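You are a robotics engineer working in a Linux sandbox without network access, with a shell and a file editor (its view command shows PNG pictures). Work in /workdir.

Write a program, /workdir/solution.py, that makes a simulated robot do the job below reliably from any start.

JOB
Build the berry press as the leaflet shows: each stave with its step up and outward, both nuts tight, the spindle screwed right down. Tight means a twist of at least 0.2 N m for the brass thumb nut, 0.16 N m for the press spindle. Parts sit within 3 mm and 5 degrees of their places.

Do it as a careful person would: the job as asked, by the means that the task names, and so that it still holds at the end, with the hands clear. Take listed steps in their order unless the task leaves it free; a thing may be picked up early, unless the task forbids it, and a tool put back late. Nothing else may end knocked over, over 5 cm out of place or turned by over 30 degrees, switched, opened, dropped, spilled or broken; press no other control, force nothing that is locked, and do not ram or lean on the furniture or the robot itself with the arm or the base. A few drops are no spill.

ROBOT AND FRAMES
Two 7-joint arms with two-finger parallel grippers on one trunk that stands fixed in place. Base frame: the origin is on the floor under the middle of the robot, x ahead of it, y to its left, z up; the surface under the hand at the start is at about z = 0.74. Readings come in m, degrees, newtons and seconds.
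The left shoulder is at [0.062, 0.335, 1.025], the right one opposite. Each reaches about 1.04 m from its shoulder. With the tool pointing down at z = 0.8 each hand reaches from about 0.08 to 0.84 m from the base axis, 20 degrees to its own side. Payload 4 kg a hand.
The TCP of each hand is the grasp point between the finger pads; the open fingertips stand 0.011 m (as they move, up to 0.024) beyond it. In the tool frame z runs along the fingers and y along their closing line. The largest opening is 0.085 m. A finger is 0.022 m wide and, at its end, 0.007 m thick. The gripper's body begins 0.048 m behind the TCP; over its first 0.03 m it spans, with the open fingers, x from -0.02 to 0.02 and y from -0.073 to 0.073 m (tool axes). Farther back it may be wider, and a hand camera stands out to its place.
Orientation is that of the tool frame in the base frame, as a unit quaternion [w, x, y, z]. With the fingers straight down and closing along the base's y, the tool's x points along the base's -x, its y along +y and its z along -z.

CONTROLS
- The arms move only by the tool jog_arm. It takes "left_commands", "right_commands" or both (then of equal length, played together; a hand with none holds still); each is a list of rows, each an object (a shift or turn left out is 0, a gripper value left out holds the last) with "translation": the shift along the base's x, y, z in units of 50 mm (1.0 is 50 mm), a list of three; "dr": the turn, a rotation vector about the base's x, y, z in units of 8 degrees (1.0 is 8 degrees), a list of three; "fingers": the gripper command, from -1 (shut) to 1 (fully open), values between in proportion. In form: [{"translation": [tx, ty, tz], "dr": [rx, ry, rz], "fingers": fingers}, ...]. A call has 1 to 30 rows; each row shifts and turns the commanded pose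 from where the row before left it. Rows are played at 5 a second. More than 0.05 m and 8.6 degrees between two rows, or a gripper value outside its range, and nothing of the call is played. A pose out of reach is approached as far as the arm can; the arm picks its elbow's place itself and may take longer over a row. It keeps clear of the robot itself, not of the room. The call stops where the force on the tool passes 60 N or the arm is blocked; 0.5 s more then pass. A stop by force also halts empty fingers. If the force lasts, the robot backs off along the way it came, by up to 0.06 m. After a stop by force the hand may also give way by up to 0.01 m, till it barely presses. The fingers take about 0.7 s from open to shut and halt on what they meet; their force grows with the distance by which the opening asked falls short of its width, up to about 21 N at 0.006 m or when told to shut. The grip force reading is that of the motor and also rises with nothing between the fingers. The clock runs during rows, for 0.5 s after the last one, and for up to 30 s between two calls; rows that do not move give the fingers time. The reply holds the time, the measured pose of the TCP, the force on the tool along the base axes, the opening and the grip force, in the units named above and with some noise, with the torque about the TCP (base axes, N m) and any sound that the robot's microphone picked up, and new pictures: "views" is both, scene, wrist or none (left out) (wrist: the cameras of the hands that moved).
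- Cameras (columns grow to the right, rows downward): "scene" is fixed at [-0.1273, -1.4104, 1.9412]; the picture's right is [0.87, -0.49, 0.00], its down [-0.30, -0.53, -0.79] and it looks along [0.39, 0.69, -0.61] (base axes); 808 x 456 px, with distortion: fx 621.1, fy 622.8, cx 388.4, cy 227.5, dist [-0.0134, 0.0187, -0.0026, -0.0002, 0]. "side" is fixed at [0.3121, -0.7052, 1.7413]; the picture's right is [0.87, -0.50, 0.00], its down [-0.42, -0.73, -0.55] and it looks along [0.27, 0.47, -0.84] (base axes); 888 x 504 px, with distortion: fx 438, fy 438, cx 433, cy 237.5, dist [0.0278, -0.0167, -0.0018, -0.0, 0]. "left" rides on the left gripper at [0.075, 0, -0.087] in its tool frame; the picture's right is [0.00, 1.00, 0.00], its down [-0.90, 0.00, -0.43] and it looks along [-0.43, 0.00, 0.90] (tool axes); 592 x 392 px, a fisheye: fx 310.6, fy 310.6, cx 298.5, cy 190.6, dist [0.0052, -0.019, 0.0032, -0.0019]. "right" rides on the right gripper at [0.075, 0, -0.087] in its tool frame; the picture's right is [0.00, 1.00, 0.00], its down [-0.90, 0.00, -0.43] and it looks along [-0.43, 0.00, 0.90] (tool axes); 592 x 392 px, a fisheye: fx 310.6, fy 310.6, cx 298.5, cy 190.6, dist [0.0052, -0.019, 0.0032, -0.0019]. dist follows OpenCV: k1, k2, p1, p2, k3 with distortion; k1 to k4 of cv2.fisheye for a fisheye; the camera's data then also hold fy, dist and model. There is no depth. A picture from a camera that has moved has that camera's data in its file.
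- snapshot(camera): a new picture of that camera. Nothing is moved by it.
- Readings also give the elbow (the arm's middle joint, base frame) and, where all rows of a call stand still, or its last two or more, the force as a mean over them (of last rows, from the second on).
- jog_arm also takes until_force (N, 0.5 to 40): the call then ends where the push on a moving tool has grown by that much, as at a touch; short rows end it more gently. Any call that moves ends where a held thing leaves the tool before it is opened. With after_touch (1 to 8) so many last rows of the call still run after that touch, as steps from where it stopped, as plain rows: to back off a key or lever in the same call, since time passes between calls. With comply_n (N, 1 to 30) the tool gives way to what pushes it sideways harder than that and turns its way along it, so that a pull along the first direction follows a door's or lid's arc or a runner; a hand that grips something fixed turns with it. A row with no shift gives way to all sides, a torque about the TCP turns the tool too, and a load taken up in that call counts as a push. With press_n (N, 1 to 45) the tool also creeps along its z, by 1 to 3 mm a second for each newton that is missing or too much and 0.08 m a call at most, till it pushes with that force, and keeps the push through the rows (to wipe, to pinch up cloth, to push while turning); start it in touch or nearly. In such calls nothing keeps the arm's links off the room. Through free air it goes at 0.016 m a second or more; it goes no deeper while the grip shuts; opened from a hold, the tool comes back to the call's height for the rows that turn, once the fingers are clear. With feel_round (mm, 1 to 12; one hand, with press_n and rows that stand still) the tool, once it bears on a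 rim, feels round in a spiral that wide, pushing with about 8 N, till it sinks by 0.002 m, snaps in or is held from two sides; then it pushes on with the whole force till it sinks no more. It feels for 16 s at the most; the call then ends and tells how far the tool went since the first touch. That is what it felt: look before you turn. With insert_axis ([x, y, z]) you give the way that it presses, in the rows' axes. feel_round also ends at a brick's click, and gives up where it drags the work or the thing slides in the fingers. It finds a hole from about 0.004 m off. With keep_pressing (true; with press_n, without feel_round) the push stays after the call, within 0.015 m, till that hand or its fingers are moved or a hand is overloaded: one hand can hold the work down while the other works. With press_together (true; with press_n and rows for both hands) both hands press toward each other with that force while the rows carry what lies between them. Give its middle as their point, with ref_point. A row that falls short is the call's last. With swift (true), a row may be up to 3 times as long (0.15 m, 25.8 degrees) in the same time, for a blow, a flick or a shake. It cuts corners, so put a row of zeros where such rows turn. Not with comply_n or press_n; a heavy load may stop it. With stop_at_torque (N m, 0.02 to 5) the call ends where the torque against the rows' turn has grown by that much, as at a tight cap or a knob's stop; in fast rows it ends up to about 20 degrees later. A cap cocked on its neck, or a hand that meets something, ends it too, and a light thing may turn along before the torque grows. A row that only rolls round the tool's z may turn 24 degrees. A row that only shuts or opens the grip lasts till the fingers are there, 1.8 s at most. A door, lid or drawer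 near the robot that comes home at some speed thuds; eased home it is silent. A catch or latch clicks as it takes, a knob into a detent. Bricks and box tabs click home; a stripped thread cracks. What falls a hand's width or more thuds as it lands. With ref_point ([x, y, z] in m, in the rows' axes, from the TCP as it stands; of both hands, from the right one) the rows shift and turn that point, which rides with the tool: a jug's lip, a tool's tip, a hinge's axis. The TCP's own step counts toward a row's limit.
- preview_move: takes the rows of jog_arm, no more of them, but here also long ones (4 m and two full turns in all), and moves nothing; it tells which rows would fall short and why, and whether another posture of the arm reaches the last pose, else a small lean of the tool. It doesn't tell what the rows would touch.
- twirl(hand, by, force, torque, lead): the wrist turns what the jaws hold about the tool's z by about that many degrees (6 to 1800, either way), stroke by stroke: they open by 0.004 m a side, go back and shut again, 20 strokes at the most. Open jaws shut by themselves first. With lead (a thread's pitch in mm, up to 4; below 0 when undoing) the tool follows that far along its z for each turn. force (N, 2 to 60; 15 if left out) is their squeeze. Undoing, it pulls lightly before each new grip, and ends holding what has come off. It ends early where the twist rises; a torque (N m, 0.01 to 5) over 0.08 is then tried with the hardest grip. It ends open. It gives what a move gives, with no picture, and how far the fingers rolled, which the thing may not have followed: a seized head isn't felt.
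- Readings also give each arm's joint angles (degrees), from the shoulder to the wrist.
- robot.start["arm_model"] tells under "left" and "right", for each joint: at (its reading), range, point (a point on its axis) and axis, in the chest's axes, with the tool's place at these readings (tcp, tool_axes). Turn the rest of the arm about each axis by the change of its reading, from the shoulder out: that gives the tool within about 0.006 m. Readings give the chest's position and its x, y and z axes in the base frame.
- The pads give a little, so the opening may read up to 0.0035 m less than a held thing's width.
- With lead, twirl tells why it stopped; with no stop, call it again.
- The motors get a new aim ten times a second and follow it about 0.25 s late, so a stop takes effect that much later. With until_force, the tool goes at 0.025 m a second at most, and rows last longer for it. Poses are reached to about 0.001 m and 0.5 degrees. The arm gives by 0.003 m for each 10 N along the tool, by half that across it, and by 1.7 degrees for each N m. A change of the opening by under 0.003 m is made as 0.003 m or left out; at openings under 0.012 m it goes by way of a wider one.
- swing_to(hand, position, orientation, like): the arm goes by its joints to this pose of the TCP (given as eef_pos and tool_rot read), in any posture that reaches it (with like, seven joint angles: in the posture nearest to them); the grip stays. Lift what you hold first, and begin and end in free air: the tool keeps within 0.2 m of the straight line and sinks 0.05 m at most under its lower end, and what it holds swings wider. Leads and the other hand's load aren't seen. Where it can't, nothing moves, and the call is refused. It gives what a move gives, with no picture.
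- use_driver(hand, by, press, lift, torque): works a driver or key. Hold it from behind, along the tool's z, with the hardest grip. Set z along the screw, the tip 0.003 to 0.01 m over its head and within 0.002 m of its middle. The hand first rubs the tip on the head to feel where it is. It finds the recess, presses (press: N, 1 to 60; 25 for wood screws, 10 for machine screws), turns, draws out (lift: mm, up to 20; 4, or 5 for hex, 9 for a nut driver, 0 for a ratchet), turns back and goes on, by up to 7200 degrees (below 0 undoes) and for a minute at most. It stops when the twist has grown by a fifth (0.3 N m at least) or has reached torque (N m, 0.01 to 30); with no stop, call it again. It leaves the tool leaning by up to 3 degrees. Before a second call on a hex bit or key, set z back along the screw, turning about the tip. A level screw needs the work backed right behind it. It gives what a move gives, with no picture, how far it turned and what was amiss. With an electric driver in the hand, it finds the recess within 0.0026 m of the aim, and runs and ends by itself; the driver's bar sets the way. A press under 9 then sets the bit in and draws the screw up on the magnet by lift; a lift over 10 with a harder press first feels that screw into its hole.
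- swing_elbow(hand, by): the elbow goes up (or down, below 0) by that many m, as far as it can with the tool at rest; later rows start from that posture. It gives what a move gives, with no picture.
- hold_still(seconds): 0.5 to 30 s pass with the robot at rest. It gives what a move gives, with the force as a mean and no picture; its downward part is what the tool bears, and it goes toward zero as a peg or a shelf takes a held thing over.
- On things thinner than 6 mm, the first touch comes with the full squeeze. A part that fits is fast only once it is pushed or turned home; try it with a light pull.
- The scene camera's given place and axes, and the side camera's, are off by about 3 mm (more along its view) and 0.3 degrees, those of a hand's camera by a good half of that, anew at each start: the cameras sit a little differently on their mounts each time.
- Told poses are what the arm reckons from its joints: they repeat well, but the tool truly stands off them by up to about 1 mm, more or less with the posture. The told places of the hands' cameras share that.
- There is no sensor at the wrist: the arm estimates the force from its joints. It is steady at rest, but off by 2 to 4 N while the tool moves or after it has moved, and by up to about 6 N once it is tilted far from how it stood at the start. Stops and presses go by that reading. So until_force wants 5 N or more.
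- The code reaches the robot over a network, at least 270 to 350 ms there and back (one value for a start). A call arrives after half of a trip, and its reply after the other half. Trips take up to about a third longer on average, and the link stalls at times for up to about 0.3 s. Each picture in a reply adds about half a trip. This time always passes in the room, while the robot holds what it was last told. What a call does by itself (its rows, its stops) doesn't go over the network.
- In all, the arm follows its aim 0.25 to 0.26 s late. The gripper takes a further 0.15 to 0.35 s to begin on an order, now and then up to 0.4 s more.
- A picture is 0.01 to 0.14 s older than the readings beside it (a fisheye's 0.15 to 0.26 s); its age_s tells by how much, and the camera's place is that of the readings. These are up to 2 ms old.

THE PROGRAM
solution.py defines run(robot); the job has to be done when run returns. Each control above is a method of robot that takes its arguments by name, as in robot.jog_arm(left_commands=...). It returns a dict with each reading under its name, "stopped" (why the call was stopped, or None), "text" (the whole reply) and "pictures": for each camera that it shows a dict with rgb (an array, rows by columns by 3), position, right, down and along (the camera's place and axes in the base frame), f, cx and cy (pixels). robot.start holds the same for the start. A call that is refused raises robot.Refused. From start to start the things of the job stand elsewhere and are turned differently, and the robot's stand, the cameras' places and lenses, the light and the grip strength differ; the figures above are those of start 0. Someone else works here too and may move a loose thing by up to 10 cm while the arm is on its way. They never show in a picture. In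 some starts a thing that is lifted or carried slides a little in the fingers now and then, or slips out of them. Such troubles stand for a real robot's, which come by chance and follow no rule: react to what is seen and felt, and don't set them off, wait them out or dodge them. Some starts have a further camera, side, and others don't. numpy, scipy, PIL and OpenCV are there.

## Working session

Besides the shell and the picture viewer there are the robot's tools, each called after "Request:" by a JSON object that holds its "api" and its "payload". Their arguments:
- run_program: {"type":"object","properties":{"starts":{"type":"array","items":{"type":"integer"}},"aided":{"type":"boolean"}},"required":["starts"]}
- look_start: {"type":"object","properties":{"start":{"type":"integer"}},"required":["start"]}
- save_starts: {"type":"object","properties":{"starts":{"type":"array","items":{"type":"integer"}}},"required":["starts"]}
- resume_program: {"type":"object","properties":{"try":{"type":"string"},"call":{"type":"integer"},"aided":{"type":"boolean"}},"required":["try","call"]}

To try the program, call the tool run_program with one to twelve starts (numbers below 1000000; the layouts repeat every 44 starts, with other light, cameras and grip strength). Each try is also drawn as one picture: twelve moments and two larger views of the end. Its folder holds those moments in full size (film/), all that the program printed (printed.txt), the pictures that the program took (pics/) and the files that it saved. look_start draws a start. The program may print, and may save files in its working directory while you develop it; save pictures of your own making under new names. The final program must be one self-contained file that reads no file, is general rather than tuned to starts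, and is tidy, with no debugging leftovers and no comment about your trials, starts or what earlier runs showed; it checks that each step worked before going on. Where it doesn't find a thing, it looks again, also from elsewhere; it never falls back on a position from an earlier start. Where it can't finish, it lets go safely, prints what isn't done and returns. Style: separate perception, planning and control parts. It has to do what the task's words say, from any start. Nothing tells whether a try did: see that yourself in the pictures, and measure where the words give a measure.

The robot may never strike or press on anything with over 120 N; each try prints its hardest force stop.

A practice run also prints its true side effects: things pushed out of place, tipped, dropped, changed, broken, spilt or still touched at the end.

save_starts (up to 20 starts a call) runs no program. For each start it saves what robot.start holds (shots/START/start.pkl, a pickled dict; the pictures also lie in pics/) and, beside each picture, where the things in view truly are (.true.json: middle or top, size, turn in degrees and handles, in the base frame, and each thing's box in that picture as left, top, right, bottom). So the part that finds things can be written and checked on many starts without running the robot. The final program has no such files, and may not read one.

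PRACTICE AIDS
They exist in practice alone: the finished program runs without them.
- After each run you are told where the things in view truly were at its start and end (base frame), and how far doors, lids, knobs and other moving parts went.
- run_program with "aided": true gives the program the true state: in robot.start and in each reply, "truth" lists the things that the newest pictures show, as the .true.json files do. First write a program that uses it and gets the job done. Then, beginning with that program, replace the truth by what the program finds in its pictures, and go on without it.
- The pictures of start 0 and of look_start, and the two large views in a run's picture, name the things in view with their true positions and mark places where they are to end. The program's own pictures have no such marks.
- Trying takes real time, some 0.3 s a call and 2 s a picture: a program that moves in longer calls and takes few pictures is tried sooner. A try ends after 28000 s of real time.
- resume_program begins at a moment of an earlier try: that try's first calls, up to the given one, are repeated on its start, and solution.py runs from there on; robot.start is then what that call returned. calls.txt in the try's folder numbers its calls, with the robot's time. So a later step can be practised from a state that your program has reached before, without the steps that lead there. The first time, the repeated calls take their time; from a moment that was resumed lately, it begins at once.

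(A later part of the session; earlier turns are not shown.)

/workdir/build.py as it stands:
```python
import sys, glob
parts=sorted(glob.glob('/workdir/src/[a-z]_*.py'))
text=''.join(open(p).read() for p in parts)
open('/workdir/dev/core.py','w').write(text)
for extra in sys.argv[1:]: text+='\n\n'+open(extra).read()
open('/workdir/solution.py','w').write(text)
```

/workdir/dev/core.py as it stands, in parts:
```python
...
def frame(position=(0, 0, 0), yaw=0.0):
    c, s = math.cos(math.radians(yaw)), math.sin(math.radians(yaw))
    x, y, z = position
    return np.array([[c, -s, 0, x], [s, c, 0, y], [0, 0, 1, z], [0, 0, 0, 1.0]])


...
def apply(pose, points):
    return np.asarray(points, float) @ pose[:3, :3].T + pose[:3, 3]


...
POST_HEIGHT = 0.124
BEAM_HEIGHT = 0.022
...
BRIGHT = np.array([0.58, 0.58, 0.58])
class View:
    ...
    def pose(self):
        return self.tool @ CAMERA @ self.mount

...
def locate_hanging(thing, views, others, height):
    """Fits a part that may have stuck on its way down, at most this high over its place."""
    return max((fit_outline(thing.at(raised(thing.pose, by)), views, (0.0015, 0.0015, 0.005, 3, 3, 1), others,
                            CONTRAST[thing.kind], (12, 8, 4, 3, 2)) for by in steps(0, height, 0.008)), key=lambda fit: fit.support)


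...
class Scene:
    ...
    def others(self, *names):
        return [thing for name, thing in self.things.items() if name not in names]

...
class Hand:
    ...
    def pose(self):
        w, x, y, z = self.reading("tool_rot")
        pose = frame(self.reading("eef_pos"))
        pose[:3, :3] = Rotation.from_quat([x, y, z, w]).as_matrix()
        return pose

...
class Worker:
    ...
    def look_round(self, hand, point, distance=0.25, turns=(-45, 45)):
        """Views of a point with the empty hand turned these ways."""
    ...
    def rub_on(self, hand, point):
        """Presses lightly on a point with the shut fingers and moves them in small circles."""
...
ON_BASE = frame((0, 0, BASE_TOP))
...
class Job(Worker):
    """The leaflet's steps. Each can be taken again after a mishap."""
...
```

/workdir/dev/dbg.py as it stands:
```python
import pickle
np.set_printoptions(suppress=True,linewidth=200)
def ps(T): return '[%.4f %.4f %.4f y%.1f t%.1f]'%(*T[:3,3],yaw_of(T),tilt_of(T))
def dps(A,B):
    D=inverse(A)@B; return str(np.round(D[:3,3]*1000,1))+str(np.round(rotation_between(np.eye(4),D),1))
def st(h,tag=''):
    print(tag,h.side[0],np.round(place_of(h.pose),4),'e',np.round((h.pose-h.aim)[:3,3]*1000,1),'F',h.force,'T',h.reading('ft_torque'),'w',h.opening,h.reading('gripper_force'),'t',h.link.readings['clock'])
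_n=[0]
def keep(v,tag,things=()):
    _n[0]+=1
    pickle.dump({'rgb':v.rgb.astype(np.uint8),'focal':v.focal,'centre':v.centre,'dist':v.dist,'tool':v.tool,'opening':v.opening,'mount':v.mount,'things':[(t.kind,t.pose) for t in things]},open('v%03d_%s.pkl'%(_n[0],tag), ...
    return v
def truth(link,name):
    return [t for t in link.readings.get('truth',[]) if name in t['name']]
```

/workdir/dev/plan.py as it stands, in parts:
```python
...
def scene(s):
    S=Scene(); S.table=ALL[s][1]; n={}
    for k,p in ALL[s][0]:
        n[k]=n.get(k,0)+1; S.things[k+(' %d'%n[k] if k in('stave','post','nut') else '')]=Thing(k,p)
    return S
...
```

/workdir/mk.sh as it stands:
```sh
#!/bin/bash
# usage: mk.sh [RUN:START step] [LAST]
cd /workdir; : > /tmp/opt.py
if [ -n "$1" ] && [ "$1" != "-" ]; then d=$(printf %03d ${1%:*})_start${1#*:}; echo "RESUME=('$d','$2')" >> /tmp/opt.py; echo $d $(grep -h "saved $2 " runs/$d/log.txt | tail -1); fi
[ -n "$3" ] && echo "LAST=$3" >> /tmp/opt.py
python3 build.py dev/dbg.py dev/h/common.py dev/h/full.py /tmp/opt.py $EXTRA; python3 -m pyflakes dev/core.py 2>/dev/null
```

Request:
{"api": "resume_program", "payload": {"try": "049_start1", "call": 563}}

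```text
start 1: the program ran to its end; ended at 1147 s after 34 calls; force stops 0; side effects: none; picture: runs/054_start1/film.png
truly, at the start (base frame, m): press base middle [0.6, 0.015, 0.836], turned -91.0 degrees; juice pan middle [0.574, 0.225, 0.755], turned -90.0 degrees; basket stave middle [0.558, -0.251, 0.792], turned -90.0 degrees; basket stave middle [0.558, -0.293, 0.792], turned -90.0 degrees; basket stave middle [0.558, -0.335, 0.792], turned -90.0 degrees; basket stave middle [0.558, -0.377, 0.792], turned -90.0 degrees; basket stave middle [0.558, -0.419, 0.792], turned -90.0 degrees; basket stave middle [0.61, -0.251, 0.792], turned -90.0 degrees; basket stave middle [0.61, -0.293, 0.792], turned -90.0 degrees; basket stave middle [0.61, -0.335, 0.792], turned -90.0 degrees; basket stave middle [0.61, -0.377, 0.792], turned -90.0 degrees; basket stave middle [0.61, -0.419, 0.792], turned -90.0 degrees; green hoop middle [0.561, 0.377, 0.748], turned -157.0 degrees; press stamp middle [0.429, 0.306, 0.788], turned -1.0 degrees; press post middle [0.338, 0.405, 0.802], turned -90.0 degrees; press post middle [0.382, 0.177, 0.802], turned -108.0 degrees
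truly, at the end (base frame, m): press base middle [0.45, 0.0, 0.836], turned -91.0 degrees; juice pan middle [0.433, 0.001, 0.783], turned -90.0 degrees; basket stave middle [0.485, 0.026, 0.819], turned 126.0 degrees; basket stave middle [0.485, -0.025, 0.819], turned 54.0 degrees; basket stave middle [0.464, -0.041, 0.819], turned 18.0 degrees; basket stave middle [0.494, 0.001, 0.819], turned 90.0 degrees; basket stave middle [0.463, 0.043, 0.819], turned 162.0 degrees; basket stave middle [0.414, -0.025, 0.819], turned -54.0 degrees; basket stave middle [0.414, 0.027, 0.819], turned -126.0 degrees; basket stave middle [0.436, 0.043, 0.819], turned -162.0 degrees; basket stave middle [0.405, 0.001, 0.819], turned -90.0 degrees; basket stave middle [0.436, -0.04, 0.819], turned -18.0 degrees; green hoop middle [0.45, 0.001, 0.855], turned 172.0 degrees; press stamp middle [0.45, 0.001, 0.838], turned -36.0 degrees; press post middle [0.449, -0.1, 0.83], turned -154.0 degrees; press post middle [0.452, 0.1, 0.83], turned -145.0 degrees
The press is built.
```

```bash
cd /workdir && ./lg 54:1 584 680
```

```text
[584] touch [-0. -0. -7.] False went -7.3 [0.4493 -0.0004 0.9186 y88.7 t0.2] [ 0.  -2.  -4.6]
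[586] touch [ -0.  -0. -22.] True went -5.7 [0.4500 -0.0005 0.9127 y88.2 t0.2] [-1.5 -1.1 -1.9]
[587] locate_held beam 1 [-0.1 -0.  -0. ][0.  0.3 0.2] 0.86 175 <measure_load
[587] [0.4500 -0.0006 0.9127 y88.3 t0.3]
[594] locate_hanging beam 2 [ 0.1  0.3 -1.6][ 1.2 -0.1  0.2] 0.71 562 <drop_in
[594] saved 18 clock 1140.2 real 27
[595] touch [0. 0. 0.] False went 0.1 [0.4302 -0.0024 1.0703 y4.5 t180.0] [ 0.7 -0.5 -1.1]
[597] touch [0. 0. 0.] False went 0.1 [0.2400 -0.4994 1.0799 y-44.7 t179.7] [ 1.3 -1.  -1.1]
```

```bash
cd /workdir
cat > dev/h/x.py <<'EOF'
def run(robot):
    job=Job(robot)
    for h in job.hands.values(): h.aim=h.pose
    goal=job.scene['base'].pose@ON_BASE@frame((0,0,POST_HEIGHT),90); job.scene['beam'].pose=goal
    hand=job.hands['left']
    for x in (0.07,-0.07):
        job.rub_on(hand,apply(goal,(x,0,BEAM_HEIGHT+0.0205)))
        locate_hanging(job.scene['beam'],job.look_round(hand,apply(goal,(0,0,0.02))),job.scene.others('beam'),0.027)
EOF
EXTRA=dev/h/x.py ./mk.sh 49:1 17 18; head -3 runs/053_start1/calls.txt; tail -1 runs/053_start1/calls.txt
```

```text
049_start1 [563] saved 17 clock 1082.5 real 518
1 1.4 s jog_arm
2 9.6 s swing_to
3 11.4 s jog_arm
723 1373.5 s jog_arm
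```

Request:
{"api": "resume_program", "payload": {"try": "053_start1", "call": 594}}

```text
start 1: the program ran to its end; ended at 1181 s after 20 calls; force stops 0; side effects: none; picture: runs/055_start1/film.png
truly, at the start (base frame, m): press base middle [0.6, 0.015, 0.836], turned -91.0 degrees; juice pan middle [0.574, 0.225, 0.755], turned -90.0 degrees; basket stave middle [0.558, -0.251, 0.792], turned -90.0 degrees; basket stave middle [0.558, -0.293, 0.792], turned -90.0 degrees; basket stave middle [0.558, -0.335, 0.792], turned -90.0 degrees; basket stave middle [0.558, -0.377, 0.792], turned -90.0 degrees; basket stave middle [0.558, -0.419, 0.792], turned -90.0 degrees; basket stave middle [0.61, -0.251, 0.792], turned -90.0 degrees; basket stave middle [0.61, -0.293, 0.792], turned -90.0 degrees; basket stave middle [0.61, -0.335, 0.792], turned -90.0 degrees; basket stave middle [0.61, -0.377, 0.792], turned -90.0 degrees; basket stave middle [0.61, -0.419, 0.792], turned -90.0 degrees; green hoop middle [0.561, 0.377, 0.748], turned -157.0 degrees; press stamp middle [0.429, 0.306, 0.788], turned -1.0 degrees; press post middle [0.338, 0.405, 0.802], turned -90.0 degrees; press post middle [0.382, 0.177, 0.802], turned -108.0 degrees
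truly, at the end (base frame, m): press base middle [0.45, 0.0, 0.836], turned -91.0 degrees; juice pan middle [0.433, 0.001, 0.783], turned -90.0 degrees; basket stave middle [0.485, 0.026, 0.819], turned 126.0 degrees; basket stave middle [0.485, -0.025, 0.819], turned 54.0 degrees; basket stave middle [0.464, -0.041, 0.819], turned 18.0 degrees; basket stave middle [0.494, 0.001, 0.819], turned 90.0 degrees; basket stave middle [0.463, 0.043, 0.819], turned 162.0 degrees; basket stave middle [0.414, -0.025, 0.819], turned -54.0 degrees; basket stave middle [0.414, 0.027, 0.819], turned -126.0 degrees; basket stave middle [0.436, 0.043, 0.819], turned -162.0 degrees; basket stave middle [0.405, 0.001, 0.819], turned -90.0 degrees; basket stave middle [0.436, -0.041, 0.819], turned -18.0 degrees; green hoop middle [0.45, 0.001, 0.855], turned 172.0 degrees; press stamp middle [0.45, 0.001, 0.838], turned -36.0 degrees; press post middle [0.449, -0.1, 0.83], turned -154.0 degrees; press post middle [0.452, 0.1, 0.83], turned -145.0 degrees
```

```bash
cd /workdir && ./lg 55:1 0 680
```

```text
[566] touch [ -0.  -0. -30.] True went -23.7 [0.4483 -0.0700 0.9600 y-45.6 t179.5] [-1.  -0.5 -0.4]
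[574] locate_hanging beam 2 [ 0.3 -0.5 -1.5][-1.4  0.2  0.1] 0.73 564 <run
[577] touch [ -0.  -0. -30.] False went -29.5 [0.4519 0.0703 0.9536 y-33.6 t179.8] [-1.6 -1.6 -1.4]
[583] locate_hanging beam 2 [ 0.3 -0.3 -1.5][-1.2  0.3  0.1] 0.72 562 <run
```

```bash
cd /workdir && ./mk.sh
```

```text
(no output)
```

Request:
{"api": "run_program", "payload": {"starts": [4,7,11,15,20,22,27,30,6,8,10,12], "aided": true}}

```text
start 4: the program ran to its end; ended at 734 s after 314 calls; force stops 0; side effects: none; picture: runs/056_start4/film.png
truly, at the start (base frame, m): press base middle [0.571, -0.156, 0.836], turned -6.0 degrees; juice pan middle [0.595, 0.104, 0.755], turned -142.0 degrees; basket stave middle [0.566, -0.338, 0.792], turned -83.0 degrees; basket stave middle [0.572, -0.379, 0.792], turned -83.0 degrees; basket stave middle [0.577, -0.421, 0.792], turned -83.0 degrees; basket stave middle [0.582, -0.463, 0.792], turned -83.0 degrees; basket stave middle [0.588, -0.504, 0.792], turned -83.0 degrees; basket stave middle [0.618, -0.331, 0.792], turned -83.0 degrees; basket stave middle [0.623, -0.373, 0.792], turned -83.0 degrees; basket stave middle [0.629, -0.414, 0.792], turned -83.0 degrees; basket stave middle [0.634, -0.456, 0.792], turned -83.0 degrees; basket stave middle [0.639, -0.497, 0.792], turned -83.0 degrees; green hoop middle [0.534, 0.313, 0.748], turned 41.0 degrees; press stamp middle [0.367, 0.056, 0.788], turned 119.0 degrees; press post middle [0.356, 0.212, 0.802], turned 100.0 degrees; press post middle [0.397, 0.272, 0.802], turned -153.0 degrees
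truly, at the end (base frame, m): press base middle [0.44, -0.081, 0.836], turned 24.0 degrees; juice pan middle [0.595, 0.104, 0.755], turned -142.0 degrees; basket stave middle [0.566, -0.338, 0.792], turned -83.0 degrees; basket stave middle [0.572, -0.379, 0.792], turned -83.0 degrees; basket stave middle [0.577, -0.421, 0.792], turned -83.0 degrees; basket stave middle [0.582, -0.463, 0.792], turned -83.0 degrees; basket stave middle [0.588, -0.504, 0.792], turned -83.0 degrees; basket stave middle [0.618, -0.331, 0.792], turned -83.0 degrees; basket stave middle [0.623, -0.373, 0.792], turned -83.0 degrees; basket stave middle [0.629, -0.414, 0.792], turned -83.0 degrees; basket stave middle [0.634, -0.456, 0.792], turned -83.0 degrees; basket stave middle [0.639, -0.497, 0.792], turned -83.0 degrees; green hoop middle [0.534, 0.313, 0.748], turned 41.0 degrees; press stamp middle [0.367, 0.056, 0.788], turned 119.0 degrees; press post middle [0.356, 0.212, 0.802], turned 100.0 degrees; press post middle [0.397, 0.272, 0.802], turned -153.0 degrees
Trouble: the base is not seen where it was.
Trouble: the base is not seen where it was.
Trouble: the base is not seen where it was.
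Trouble: the base is not seen where it was.
Trouble: the base is not seen where it was.
Trouble: the base is not seen where it was.
Trouble: the base is not seen where it was.
Trouble: the base is not seen where it was.
Giving up, as it failed 8 times. Not done: the pan, checking the cameras, the stave in slot 4, the stave in slot 5, the stave in slot 6, the stave in slot 7, the stave in slot 8, the stave in slot 9, the stave in slot 10, the stave in slot 1, the stave in slot 2, the stave in slot 3, the hoop, the stamp, post 1, post 2, the beam, starting nut 1, tightening nut 1, starting nut 2, tightening nut 2, starting the spindle, screwing the spindle down.

start 7: the program ran to its end; ended at 2633 s after 1279 calls; force stops 0; side effects: none; picture: runs/056_start7/film.png
truly, at the start (base frame, m): press base middle [0.701, -0.073, 0.836], turned -94.0 degrees; juice pan middle [0.632, 0.181, 0.755], turned -71.0 degrees; basket stave middle [0.717, -0.275, 0.792], turned -73.0 degrees; basket stave middle [0.729, -0.315, 0.792], turned -73.0 degrees; basket stave middle [0.742, -0.355, 0.792], turned -73.0 degrees; basket stave middle [0.754, -0.395, 0.792], turned -73.0 degrees; basket stave middle [0.767, -0.435, 0.792], turned -73.0 degrees; basket stave middle [0.767, -0.26, 0.792], turned -73.0 degrees; basket stave middle [0.779, -0.3, 0.792], turned -73.0 degrees; basket stave middle [0.792, -0.34, 0.792], turned -73.0 degrees; basket stave middle [0.804, -0.38, 0.792], turned -73.0 degrees; basket stave middle [0.817, -0.42, 0.792], turned -73.0 degrees; green hoop middle [0.776, 0.371, 0.748], turned 33.0 degrees; press stamp middle [0.484, -0.016, 0.788], turned 150.0 degrees; press post middle [0.527, 0.413, 0.802], turned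 -78.0 degrees; press post middle [0.564, 0.324, 0.802], turned 9.0 degrees
truly, at the end (base frame, m): press base middle [0.531, -0.019, 0.836], turned -94.0 degrees; juice pan middle [0.514, -0.019, 0.783], turned -96.0 degrees; basket stave middle [0.539, -0.063, 0.819], turned 11.0 degrees; basket stave middle [0.562, -0.05, 0.819], turned 48.0 degrees; basket stave middle [0.574, -0.026, 0.819], turned 84.0 degrees; basket stave middle [0.568, 0.001, 0.819], turned 120.0 degrees; basket stave middle [0.521, 0.023, 0.819], turned -169.0 degrees; basket stave middle [0.549, 0.019, 0.819], turned 156.0 degrees; basket stave middle [0.497, 0.009, 0.819], turned -132.0 degrees; basket stave middle [0.487, -0.015, 0.819], turned -96.0 degrees; basket stave middle [0.492, -0.042, 0.819], turned -60.0 degrees; basket stave middle [0.512, -0.061, 0.819], turned -24.0 degrees; green hoop middle [0.531, -0.02, 0.855], turned -93.0 degrees; press stamp middle [0.53, -0.02, 0.838], turned 110.0 degrees; press post middle [0.523, -0.119, 0.83], turned -58.0 degrees; press post middle [0.539, 0.08, 0.83], turned -27.0 degrees
Trouble: the post 1 does not go into its place.
Trouble: the post 1 does not go into its place.
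The press is built.

start 11: the program ran to its end; ended at 1547 s after 720 calls; force stops 0; side effects: none; picture: runs/056_start11/film.png
truly, at the start (base frame, m): press base middle [0.667, -0.07, 0.836], turned -2.0 degrees; juice pan middle [0.646, 0.168, 0.755], turned 5.0 degrees; basket stave middle [0.618, -0.319, 0.792], turned -59.0 degrees; basket stave middle [0.64, -0.355, 0.792], turned -59.0 degrees; basket stave middle [0.661, -0.391, 0.792], turned -59.0 degrees; basket stave middle [0.682, -0.428, 0.792], turned -59.0 degrees; basket stave middle [0.704, -0.464, 0.792], turned -59.0 degrees; basket stave middle [0.663, -0.293, 0.792], turned -59.0 degrees; basket stave middle [0.684, -0.329, 0.792], turned -59.0 degrees; basket stave middle [0.706, -0.365, 0.792], turned -59.0 degrees; basket stave middle [0.727, -0.401, 0.792], turned -59.0 degrees; basket stave middle [0.748, -0.437, 0.792], turned -59.0 degrees; green hoop middle [0.871, 0.401, 0.748], turned -86.0 degrees; press stamp middle [0.468, 0.144, 0.788], turned 169.0 degrees; press post middle [0.455, -0.028, 0.802], turned 170.0 degrees; press post middle [0.554, 0.411, 0.802], turned 147.0 degrees
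truly, at the end (base frame, m): press base middle [0.518, -0.037, 0.836], turned 67.0 degrees; juice pan middle [0.535, -0.044, 0.783], turned 67.0 degrees; basket stave middle [0.525, 0.007, 0.819], turned 175.0 degrees; basket stave middle [0.648, -0.221, 0.746], turned -96.0 degrees; basket stave middle [0.499, 0.001, 0.819], turned -149.0 degrees; basket stave middle [0.492, -0.071, 0.819], turned -41.0 degrees; basket stave middle [0.543, -0.075, 0.819], turned 31.0 degrees; basket stave middle [0.481, -0.019, 0.819], turned -113.0 degrees; basket stave middle [0.477, -0.047, 0.819], turned -78.0 degrees; basket stave middle [0.516, -0.081, 0.819], turned -5.0 degrees; basket stave middle [0.561, -0.054, 0.819], turned 66.0 degrees; basket stave middle [0.563, -0.028, 0.819], turned 103.0 degrees; green hoop middle [0.871, 0.401, 0.748], turned -86.0 degrees; press stamp middle [0.493, 0.193, 0.788], turned 171.0 degrees; press post middle [0.432, -0.334, 0.802], turned 140.0 degrees; press post middle [0.554, 0.411, 0.802], turned 147.0 degrees
Trouble: the fingers met something on the way to the beam.
Trouble: there is no free way for the hand.
Trouble: the right hand stopped in row 11 (right hand): the held thing left the tool; the commanded pose is now the measured one.
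Trouble: no loose stave has been found.
Trouble: no loose stave has been found.
Trouble: no loose stave has been found.
Trouble: no loose stave has been found.
Trouble: no loose stave has been found.
Trouble: no loose stave has been found.
Trouble: no loose stave has been found.
Trouble: no loose stave has been found.
Giving up, as it failed 8 times. Not done: the stave in slot 3, the hoop, the stamp, post 1, post 2, the beam, starting nut 1, tightening nut 1, starting nut 2, tightening nut 2, starting the spindle, screwing the spindle down.

start 15: the program ran to its end; ended at 1877 s after 873 calls; force stops 0; side effects: none; picture: runs/056_start15/film.png
truly, at the start (base frame, m): press base middle [0.631, 0.006, 0.836], turned -168.0 degrees; juice pan middle [0.691, 0.245, 0.755], turned -74.0 degrees; basket stave middle [0.674, -0.189, 0.792], turned -86.0 degrees; basket stave middle [0.677, -0.231, 0.792], turned -86.0 degrees; basket stave middle [0.68, -0.273, 0.792], turned -86.0 degrees; basket stave middle [0.683, -0.314, 0.792], turned -86.0 degrees; basket stave middle [0.687, -0.356, 0.792], turned -86.0 degrees; basket stave middle [0.726, -0.185, 0.792], turned -86.0 degrees; basket stave middle [0.729, -0.227, 0.792], turned -86.0 degrees; basket stave middle [0.732, -0.269, 0.792], turned -86.0 degrees; basket stave middle [0.735, -0.311, 0.792], turned -86.0 degrees; basket stave middle [0.738, -0.353, 0.792], turned -86.0 degrees; green hoop middle [0.773, 0.423, 0.748], turned 26.0 degrees; press stamp middle [0.53, 0.286, 0.788], turned -91.0 degrees; press post middle [0.462, 0.272, 0.802], turned 95.0 degrees; press post middle [0.514, 0.412, 0.802], turned -139.0 degrees
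truly, at the end (base frame, m): press base middle [0.49, -0.021, 0.836], turned -97.0 degrees; juice pan middle [0.475, -0.019, 0.783], turned -97.0 degrees; basket stave middle [0.51, 0.018, 0.819], turned 155.0 degrees; basket stave middle [0.535, -0.027, 0.819], turned 82.0 degrees; basket stave middle [0.499, -0.064, 0.819], turned 11.0 degrees; basket stave middle [0.523, -0.051, 0.819], turned 46.0 degrees; basket stave middle [0.529, 0.0, 0.819], turned 118.0 degrees; basket stave middle [0.472, -0.061, 0.819], turned -27.0 degrees; basket stave middle [0.447, -0.016, 0.819], turned -98.0 degrees; basket stave middle [0.483, 0.022, 0.819], turned -169.0 degrees; basket stave middle [0.459, 0.009, 0.819], turned -133.0 degrees; basket stave middle [0.452, -0.042, 0.819], turned -62.0 degrees; green hoop middle [0.492, -0.021, 0.855], turned -102.0 degrees; press stamp middle [0.49, -0.021, 0.838], turned -138.0 degrees; press post middle [0.477, -0.121, 0.83], turned 60.0 degrees; press post middle [0.503, 0.078, 0.83], turned -178.0 degrees
Trouble: the nut 2 is not seen on its thread.
Trouble: no loose nut has been found.
Trouble: no loose nut has been found.
Trouble: no loose nut has been found.
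Trouble: no loose nut has been found.
Trouble: no loose nut has been found.
Trouble: no loose nut has been found.
Trouble: no loose nut has been found.
Giving up, as it failed 8 times. Not done: starting nut 2, tightening nut 2, starting the spindle, screwing the spindle down.

start 20: the program ran to its end; ended at 1973 s after 827 calls; force stops 0; side effects: none; picture: runs/056_start20/film.png
truly, at the start (base frame, m): press base middle [0.657, -0.047, 0.836], turned -91.0 degrees; juice pan middle [0.696, 0.168, 0.755], turned -86.0 degrees; basket stave middle [0.641, -0.22, 0.792], turned -93.0 degrees; basket stave middle [0.638, -0.262, 0.792], turned -93.0 degrees; basket stave middle [0.636, -0.304, 0.792], turned -93.0 degrees; basket stave middle [0.634, -0.346, 0.792], turned -93.0 degrees; basket stave middle [0.632, -0.388, 0.792], turned -93.0 degrees; basket stave middle [0.692, -0.223, 0.792], turned -93.0 degrees; basket stave middle [0.69, -0.265, 0.792], turned -93.0 degrees; basket stave middle [0.688, -0.307, 0.792], turned -93.0 degrees; basket stave middle [0.686, -0.349, 0.792], turned -93.0 degrees; basket stave middle [0.684, -0.391, 0.792], turned -93.0 degrees; green hoop middle [0.567, 0.388, 0.748], turned -133.0 degrees; press stamp middle [0.549, 0.188, 0.788], turned -109.0 degrees; press post middle [0.804, 0.047, 0.802], turned 97.0 degrees; press post middle [0.451, 0.271, 0.802], turned 124.0 degrees
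truly, at the end (base frame, m): press base middle [0.481, -0.021, 0.836], turned -92.0 degrees; juice pan middle [0.465, -0.02, 0.783], turned -92.0 degrees; basket stave middle [0.497, 0.02, 0.819], turned 159.0 degrees; basket stave middle [0.518, 0.003, 0.819], turned 123.0 degrees; basket stave middle [0.525, -0.022, 0.819], turned 88.0 degrees; basket stave middle [0.493, -0.063, 0.819], turned 16.0 degrees; basket stave middle [0.515, -0.048, 0.819], turned 51.0 degrees; basket stave middle [0.465, -0.062, 0.819], turned -20.0 degrees; basket stave middle [0.444, -0.045, 0.819], turned -56.0 degrees; basket stave middle [0.437, -0.02, 0.819], turned -92.0 degrees; basket stave middle [0.469, 0.021, 0.819], turned -164.0 degrees; basket stave middle [0.447, 0.006, 0.819], turned -128.0 degrees; green hoop middle [0.481, -0.022, 0.855], turned -168.0 degrees; press stamp middle [0.48, -0.02, 0.838], turned -113.0 degrees; press post middle [0.483, 0.08, 0.83], turned 95.0 degrees; press post middle [0.477, -0.12, 0.83], turned 96.0 degrees
Trouble: the beam is not seen where it was.
The press is built.

start 22: the program ran to its end; ended at 1662 s after 822 calls; force stops 0; side effects: none; picture: runs/056_start22/film.png
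truly, at the start (base frame, m): press base middle [0.729, -0.16, 0.836], turned 84.0 degrees; juice pan middle [0.664, 0.118, 0.755], turned -88.0 degrees; basket stave middle [0.741, -0.368, 0.792], turned -110.0 degrees; basket stave middle [0.726, -0.407, 0.792], turned -110.0 degrees; basket stave middle [0.712, -0.447, 0.792], turned -110.0 degrees; basket stave middle [0.698, -0.486, 0.792], turned -110.0 degrees; basket stave middle [0.684, -0.526, 0.792], turned -110.0 degrees; basket stave middle [0.79, -0.385, 0.792], turned -110.0 degrees; basket stave middle [0.775, -0.425, 0.792], turned -110.0 degrees; basket stave middle [0.761, -0.464, 0.792], turned -110.0 degrees; basket stave middle [0.747, -0.504, 0.792], turned -110.0 degrees; basket stave middle [0.733, -0.543, 0.792], turned -110.0 degrees; green hoop middle [0.799, 0.3, 0.748], turned 124.0 degrees; press stamp middle [0.562, 0.283, 0.788], turned 40.0 degrees; press post middle [0.589, 0.003, 0.802], turned 50.0 degrees; press post middle [0.518, 0.107, 0.802], turned 54.0 degrees
truly, at the end (base frame, m): press base middle [0.539, 0.02, 0.836], turned 98.0 degrees; juice pan middle [0.554, 0.022, 0.783], turned 98.0 degrees; basket stave middle [0.53, -0.023, 0.819], turned -9.0 degrees; basket stave middle [0.507, -0.011, 0.819], turned -46.0 degrees; basket stave middle [0.494, 0.014, 0.819], turned -82.0 degrees; basket stave middle [0.499, 0.04, 0.819], turned -118.0 degrees; basket stave middle [0.518, 0.06, 0.819], turned -154.0 degrees; basket stave middle [0.79, -0.385, 0.792], turned -110.0 degrees; basket stave middle [0.775, -0.425, 0.792], turned -110.0 degrees; basket stave middle [0.761, -0.464, 0.792], turned -110.0 degrees; basket stave middle [0.747, -0.504, 0.792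], turned -110.0 degrees; basket stave middle [0.509, -0.137, 0.746], turned 70.0 degrees; green hoop middle [0.799, 0.3, 0.748], turned 124.0 degrees; press stamp middle [0.562, 0.283, 0.788], turned 40.0 degrees; press post middle [0.474, 0.213, 0.802], turned 38.0 degrees; press post middle [0.474, 0.359, 0.802], turned 81.0 degrees
Trouble: the left hand stopped in row 6 (left hand): the held thing left the tool; the commanded pose is now the measured one.
Trouble: the stave 5 does not go into its place.
Trouble: the right hand stopped in row 9 (right hand): the held thing left the tool; the commanded pose is now the measured one.
Trouble: the stave 10 is not seen where it was.
Trouble: the stave 10 is not seen where it was.
Trouble: the right hand stopped in row 15 (right hand): the held thing left the tool; the commanded pose is now the measured one.
Trouble: the fingers did not get hold of the stave 10.
Trouble: no hand can move the stave.
Trouble: no hand can move the stave.
Trouble: no hand can move the stave.
Giving up, as it failed 8 times. Not done: the stave in slot 9, the stave in slot 10, the stave in slot 1, the stave in slot 2, the stave in slot 3, the hoop, the stamp, post 1, post 2, the beam, starting nut 1, tightening nut 1, starting nut 2, tightening nut 2, starting the spindle, screwing the spindle down.

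start 27: the program ran to its end; ended at 1493 s after 689 calls; force stops 0; side effects: none; picture: runs/056_start27/film.png
truly, at the start (base frame, m): press base middle [0.7, -0.124, 0.836], turned 93.0 degrees; juice pan middle [0.675, 0.122, 0.755], turned -93.0 degrees; basket stave middle [0.719, -0.328, 0.792], turned -117.0 degrees; basket stave middle [0.699, -0.366, 0.792], turned -117.0 degrees; basket stave middle [0.68, -0.403, 0.792], turned -117.0 degrees; basket stave middle [0.661, -0.44, 0.792], turned -117.0 degrees; basket stave middle [0.641, -0.478, 0.792], turned -117.0 degrees; basket stave middle [0.765, -0.352, 0.792], turned -117.0 degrees; basket stave middle [0.745, -0.39, 0.792], turned -117.0 degrees; basket stave middle [0.726, -0.427, 0.792], turned -117.0 degrees; basket stave middle [0.707, -0.464, 0.792], turned -117.0 degrees; basket stave middle [0.687, -0.502, 0.792], turned -117.0 degrees; green hoop middle [0.803, 0.332, 0.748], turned -55.0 degrees; press stamp middle [0.474, 0.233, 0.788], turned -94.0 degrees; press post middle [0.466, 0.052, 0.802], turned -30.0 degrees; press post middle [0.536, 0.379, 0.802], turned -168.0 degrees
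truly, at the end (base frame, m): press base middle [0.479, 0.001, 0.836], turned 92.0 degrees; juice pan middle [0.495, 0.003, 0.783], turned 92.0 degrees; basket stave middle [0.466, -0.04, 0.819], turned -16.0 degrees; basket stave middle [0.434, 0.002, 0.819], turned -88.0 degrees; basket stave middle [0.442, 0.028, 0.819], turned -124.0 degrees; basket stave middle [0.463, 0.044, 0.819], turned -160.0 degrees; basket stave middle [0.553, -0.291, 0.746], turned 162.0 degrees; basket stave middle [0.513, 0.03, 0.819], turned 127.0 degrees; basket stave middle [0.523, 0.004, 0.819], turned 92.0 degrees; basket stave middle [0.515, -0.022, 0.819], turned 56.0 degrees; basket stave middle [0.493, -0.039, 0.819], turned 20.0 degrees; basket stave middle [0.443, -0.024, 0.819], turned -52.0 degrees; green hoop middle [0.803, 0.332, 0.748], turned -55.0 degrees; press stamp middle [0.474, 0.233, 0.788], turned -94.0 degrees; press post middle [0.431, 0.36, 0.802], turned -3.0 degrees; press post middle [0.536, 0.379, 0.802], turned -168.0 degrees
Trouble: the right hand stopped in row 12 (right hand): the held thing left the tool; the commanded pose is now the measured one.
Trouble: the right hand stopped in row 17 (right hand): the held thing left the tool; the commanded pose is now the measured one.
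Trouble: no loose stave has been found.
Trouble: no loose stave has been found.
Trouble: no loose stave has been found.
Trouble: no loose stave has been found.
Trouble: no loose stave has been found.
Trouble: no loose stave has been found.
Trouble: no loose stave has been found.
Trouble: no loose stave has been found.
Giving up, as it failed 8 times. Not done: the stave in slot 3, the hoop, the stamp, post 1, post 2, the beam, starting nut 1, tightening nut 1, starting nut 2, tightening nut 2, starting the spindle, screwing the spindle down.

start 30: the program ran to its end; ended at 1808 s after 945 calls; force stops 0; side effects: bp nut2 on the floor; picture: runs/056_start30/film.png
truly, at the start (base frame, m): press base middle [0.682, -0.121, 0.836], turned -110.0 degrees; juice pan middle [0.663, 0.122, 0.755], turned -87.0 degrees; basket stave middle [0.695, -0.34, 0.792], turned -93.0 degrees; basket stave middle [0.693, -0.382, 0.792], turned -93.0 degrees; basket stave middle [0.691, -0.424, 0.792], turned -93.0 degrees; basket stave middle [0.689, -0.466, 0.792], turned -93.0 degrees; basket stave middle [0.687, -0.507, 0.792], turned -93.0 degrees; basket stave middle [0.747, -0.342, 0.792], turned -93.0 degrees; basket stave middle [0.745, -0.384, 0.792], turned -93.0 degrees; basket stave middle [0.743, -0.426, 0.792], turned -93.0 degrees; basket stave middle [0.741, -0.468, 0.792], turned -93.0 degrees; basket stave middle [0.739, -0.51, 0.792], turned -93.0 degrees; green hoop middle [0.465, 0.374, 0.748], turned 170.0 degrees; press stamp middle [0.666, 0.279, 0.788], turned 71.0 degrees; press post middle [0.515, 0.194, 0.802], turned -102.0 degrees; press post middle [0.481, 0.264, 0.802], turned 12.0 degrees
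truly, at the end (base frame, m): press base middle [0.53, -0.059, 0.836], turned -124.0 degrees; juice pan middle [0.518, -0.048, 0.783], turned -124.0 degrees; basket stave middle [0.547, -0.097, 0.819], turned 20.0 degrees; basket stave middle [0.52, -0.099, 0.819], turned -16.0 degrees; basket stave middle [0.568, -0.081, 0.819], turned 56.0 degrees; basket stave middle [0.575, -0.054, 0.819], turned 92.0 degrees; basket stave middle [0.566, -0.029, 0.819], turned 128.0 degrees; basket stave middle [0.516, -0.015, 0.819], turned -160.0 degrees; basket stave middle [0.543, -0.014, 0.819], turned 164.0 degrees; basket stave middle [0.495, -0.032, 0.819], turned -124.0 degrees; basket stave middle [0.487, -0.058, 0.819], turned -87.0 degrees; basket stave middle [0.497, -0.084, 0.819], turned -52.0 degrees; green hoop middle [0.531, -0.056, 0.855], turned 172.0 degrees; press stamp middle [0.532, -0.056, 0.838], turned 32.0 degrees; press post middle [0.586, 0.024, 0.83], turned -131.0 degrees; press post middle [0.474, -0.142, 0.83], turned -26.0 degrees
Trouble: the nut 1 is not seen on its thread.
Trouble: the nut 2 is not seen on its thread.
Trouble: no loose nut has been found.
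Trouble: no loose nut has been found.
Trouble: no loose nut has been found.
Trouble: no loose nut has been found.
Trouble: no loose nut has been found.
Trouble: no loose nut has been found.
Giving up, as it failed 8 times. Not done: starting nut 1, tightening nut 1, starting nut 2, tightening nut 2, starting the spindle, screwing the spindle down.

start 6: the program ran to its end; ended at 2641 s after 1188 calls; force stops 0; side effects: none; picture: runs/056_start6/film.png
truly, at the start (base frame, m): press base middle [0.601, -0.04, 0.836], turned -85.0 degrees; juice pan middle [0.619, 0.194, 0.755], turned -85.0 degrees; basket stave middle [0.589, -0.281, 0.792], turned -101.0 degrees; basket stave middle [0.581, -0.322, 0.792], turned -101.0 degrees; basket stave middle [0.572, -0.363, 0.792], turned -101.0 degrees; basket stave middle [0.564, -0.404, 0.792], turned -101.0 degrees; basket stave middle [0.556, -0.446, 0.792], turned -101.0 degrees; basket stave middle [0.64, -0.291, 0.792], turned -101.0 degrees; basket stave middle [0.632, -0.332, 0.792], turned -101.0 degrees; basket stave middle [0.623, -0.374, 0.792], turned -101.0 degrees; basket stave middle [0.615, -0.415, 0.792], turned -101.0 degrees; basket stave middle [0.607, -0.456, 0.792], turned -101.0 degrees; green hoop middle [0.426, 0.401, 0.748], turned 94.0 degrees; press stamp middle [0.362, 0.205, 0.788], turned 84.0 degrees; press post middle [0.449, 0.216, 0.802], turned 70.0 degrees; press post middle [0.604, 0.333, 0.802], turned -33.0 degrees
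truly, at the end (base frame, m): press base middle [0.461, 0.0, 0.836], turned -85.0 degrees; juice pan middle [0.445, 0.0, 0.783], turned -86.0 degrees; basket stave middle [0.472, 0.043, 0.819], turned 166.0 degrees; basket stave middle [0.495, 0.029, 0.819], turned 130.0 degrees; basket stave middle [0.505, 0.005, 0.819], turned 94.0 degrees; basket stave middle [0.499, -0.023, 0.819], turned 58.0 degrees; basket stave middle [0.478, -0.04, 0.819], turned 22.0 degrees; basket stave middle [0.451, -0.042, 0.819], turned -14.0 degrees; basket stave middle [0.428, -0.028, 0.819], turned -50.0 degrees; basket stave middle [0.418, -0.002, 0.819], turned -86.0 degrees; basket stave middle [0.424, 0.024, 0.819], turned -122.0 degrees; basket stave middle [0.445, 0.041, 0.819], turned -158.0 degrees; green hoop middle [0.462, 0.0, 0.855], turned 36.0 degrees; press stamp middle [0.461, 0.0, 0.838], turned 54.0 degrees; press post middle [0.47, -0.1, 0.83], turned 45.0 degrees; press post middle [0.452, 0.1, 0.83], turned -52.0 degrees
Trouble: the stave 6 does not go into its place.
Trouble: the left hand falls short of its aim.
Trouble: the left hand falls short of its aim.
Trouble: the left hand falls short of its aim.
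Trouble: the left hand falls short of its aim.
Trouble: the left hand falls short of its aim.
Trouble: the left hand falls short of its aim.
Trouble: the left hand falls short of its aim.
Trouble: the left hand falls short of its aim.
Giving up, as it failed 8 times. Not done: starting the spindle, screwing the spindle down.

start 8: the program ran to its end; ended at 1368 s after 636 calls; force stops 0; side effects: none; picture: runs/056_start8/film.png
truly, at the start (base frame, m): press base middle [0.598, -0.088, 0.836], turned -92.0 degrees; juice pan middle [0.624, 0.125, 0.755], turned -90.0 degrees; basket stave middle [0.61, -0.29, 0.792], turned -96.0 degrees; basket stave middle [0.605, -0.332, 0.792], turned -96.0 degrees; basket stave middle [0.6, -0.373, 0.792], turned -96.0 degrees; basket stave middle [0.595, -0.415, 0.792], turned -96.0 degrees; basket stave middle [0.591, -0.457, 0.792], turned -96.0 degrees; basket stave middle [0.661, -0.296, 0.792], turned -96.0 degrees; basket stave middle [0.657, -0.337, 0.792], turned -96.0 degrees; basket stave middle [0.652, -0.379, 0.792], turned -96.0 degrees; basket stave middle [0.647, -0.421, 0.792], turned -96.0 degrees; basket stave middle [0.642, -0.463, 0.792], turned -96.0 degrees; green hoop middle [0.75, 0.389, 0.748], turned 172.0 degrees; press stamp middle [0.469, 0.189, 0.788], turned -43.0 degrees; press post middle [0.757, 0.159, 0.802], turned 139.0 degrees; press post middle [0.661, 0.281, 0.802], turned -170.0 degrees
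truly, at the end (base frame, m): press base middle [0.438, -0.011, 0.836], turned -93.0 degrees; juice pan middle [0.422, -0.01, 0.783], turned -92.0 degrees; basket stave middle [0.454, 0.031, 0.819], turned 160.0 degrees; basket stave middle [0.475, 0.014, 0.819], turned 124.0 degrees; basket stave middle [0.474, -0.037, 0.819], turned 52.0 degrees; basket stave middle [0.451, -0.053, 0.819], turned 16.0 degrees; basket stave middle [0.483, -0.012, 0.819], turned 88.0 degrees; basket stave middle [0.424, -0.051, 0.82], turned -20.0 degrees; basket stave middle [0.402, -0.034, 0.82], turned -57.0 degrees; basket stave middle [0.404, 0.017, 0.819], turned -128.0 degrees; basket stave middle [0.427, 0.032, 0.819], turned -164.0 degrees; basket stave middle [0.396, -0.008, 0.82], turned -92.0 degrees; green hoop middle [0.44, -0.009, 0.855], turned 86.0 degrees; press stamp middle [0.469, 0.189, 0.788], turned -43.0 degrees; press post middle [0.757, 0.159, 0.802], turned 139.0 degrees; press post middle [0.661, 0.281, 0.802], turned -170.0 degrees
Trouble: the left hand stopped in row 3 (left hand): the held thing left the tool; the commanded pose is now the measured one.
Trouble: the hoop does not go all the way down.
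Trouble: no hand can move the hoop.
Trouble: no hand can move the hoop.
Trouble: no hand can move the hoop.
Trouble: no hand can move the hoop.
Trouble: no hand can move the hoop.
Trouble: no hand can move the hoop.
Trouble: no hand can move the hoop.
Giving up, as it failed 8 times. Not done: the hoop, the stamp, post 1, post 2, the beam, starting nut 1, tightening nut 1, starting nut 2, tightening nut 2, starting the spindle, screwing the spindle down.

start 10: the program ran to its end; ended at 2474 s after 1208 calls; force stops 0; side effects: none; picture: runs/056_start10/film.png
truly, at the start (base frame, m): press base middle [0.685, -0.007, 0.836], turned -80.0 degrees; juice pan middle [0.655, 0.214, 0.755], turned -92.0 degrees; basket stave middle [0.602, -0.219, 0.792], turned -81.0 degrees; basket stave middle [0.609, -0.261, 0.792], turned -81.0 degrees; basket stave middle [0.616, -0.302, 0.792], turned -81.0 degrees; basket stave middle [0.622, -0.344, 0.792], turned -81.0 degrees; basket stave middle [0.629, -0.385, 0.792], turned -81.0 degrees; basket stave middle [0.654, -0.211, 0.792], turned -81.0 degrees; basket stave middle [0.66, -0.253, 0.792], turned -81.0 degrees; basket stave middle [0.667, -0.294, 0.792], turned -81.0 degrees; basket stave middle [0.674, -0.336, 0.792], turned -81.0 degrees; basket stave middle [0.68, -0.377, 0.792], turned -81.0 degrees; green hoop middle [0.866, 0.296, 0.748], turned -33.0 degrees; press stamp middle [0.495, 0.245, 0.788], turned -13.0 degrees; press post middle [0.534, 0.327, 0.802], turned -77.0 degrees; press post middle [0.741, 0.335, 0.802], turned 109.0 degrees
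truly, at the end (base frame, m): press base middle [0.499, 0.021, 0.836], turned -80.0 degrees; juice pan middle [0.482, 0.019, 0.783], turned -80.0 degrees; basket stave middle [0.538, 0.003, 0.819], turned 64.0 degrees; basket stave middle [0.519, -0.017, 0.819], turned 28.0 degrees; basket stave middle [0.542, 0.029, 0.819], turned 100.0 degrees; basket stave middle [0.529, 0.054, 0.819], turned 136.0 degrees; basket stave middle [0.505, 0.065, 0.819], turned 172.0 degrees; basket stave middle [0.459, 0.042, 0.819], turned -116.0 degrees; basket stave middle [0.478, 0.061, 0.819], turned -152.0 degrees; basket stave middle [0.455, 0.015, 0.819], turned -80.0 degrees; basket stave middle [0.467, -0.009, 0.819], turned -44.0 degrees; basket stave middle [0.492, -0.021, 0.819], turned -8.0 degrees; green hoop middle [0.498, 0.021, 0.855], turned -24.0 degrees; press stamp middle [0.499, 0.023, 0.838], turned -33.0 degrees; press post middle [0.516, -0.078, 0.83], turned -87.0 degrees; press post middle [0.481, 0.119, 0.83], turned 93.0 degrees
Trouble: the post 2 does not go all the way down.
Trouble: the nut 1 is not seen where it was.
The press is built.

start 12: the program ran to its end; ended at 1309 s after 647 calls; force stops 0; side effects: none; picture: runs/056_start12/film.png
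truly, at the start (base frame, m): press base middle [0.646, 0.033, 0.836], turned -99.0 degrees; juice pan middle [0.699, 0.262, 0.755], turned -90.0 degrees; basket stave middle [0.636, -0.2, 0.792], turned -74.0 degrees; basket stave middle [0.647, -0.24, 0.792], turned -74.0 degrees; basket stave middle [0.659, -0.281, 0.792], turned -74.0 degrees; basket stave middle [0.67, -0.321, 0.792], turned -74.0 degrees; basket stave middle [0.681, -0.362, 0.792], turned -74.0 degrees; basket stave middle [0.686, -0.186, 0.792], turned -74.0 degrees; basket stave middle [0.697, -0.226, 0.792], turned -74.0 degrees; basket stave middle [0.709, -0.267, 0.792], turned -74.0 degrees; basket stave middle [0.72, -0.307, 0.792], turned -74.0 degrees; basket stave middle [0.731, -0.348, 0.792], turned -74.0 degrees; green hoop middle [0.833, 0.475, 0.748], turned 170.0 degrees; press stamp middle [0.54, 0.249, 0.788], turned -12.0 degrees; press post middle [0.439, 0.382, 0.802], turned -23.0 degrees; press post middle [0.56, 0.406, 0.802], turned 162.0 degrees
truly, at the end (base frame, m): press base middle [0.49, 0.02, 0.836], turned -84.0 degrees; juice pan middle [0.475, 0.019, 0.783], turned -85.0 degrees; basket stave middle [0.508, -0.02, 0.819], turned 23.0 degrees; basket stave middle [0.529, -0.002, 0.819], turned 59.0 degrees; basket stave middle [0.534, 0.025, 0.819], turned 95.0 degrees; basket stave middle [0.524, 0.049, 0.819], turned 132.0 degrees; basket stave middle [0.5, 0.063, 0.82], turned 168.0 degrees; basket stave middle [0.474, 0.061, 0.819], turned -157.0 degrees; basket stave middle [0.453, 0.043, 0.819], turned -121.0 degrees; basket stave middle [0.447, 0.016, 0.819], turned -85.0 degrees; basket stave middle [0.458, -0.009, 0.819], turned -49.0 degrees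; basket stave middle [0.481, -0.023, 0.819], turned -12.0 degrees; green hoop middle [0.491, 0.019, 0.855], turned 83.0 degrees; press stamp middle [0.54, 0.249, 0.788], turned -12.0 degrees; press post middle [0.439, 0.382, 0.802], turned -23.0 degrees; press post middle [0.56, 0.406, 0.802], turned 162.0 degrees
Trouble: the hoop does not go all the way down.
Trouble: no hand can move the hoop.
Trouble: no hand can move the hoop.
Trouble: no hand can move the hoop.
Trouble: no hand can move the hoop.
Trouble: no hand can move the hoop.
Trouble: no hand can move the hoop.
Trouble: no hand can move the hoop.
Giving up, as it failed 8 times. Not done: the hoop, the stamp, post 1, post 2, the beam, starting nut 1, tightening nut 1, starting nut 2, tightening nut 2, starting the spindle, screwing the spindle down.
```

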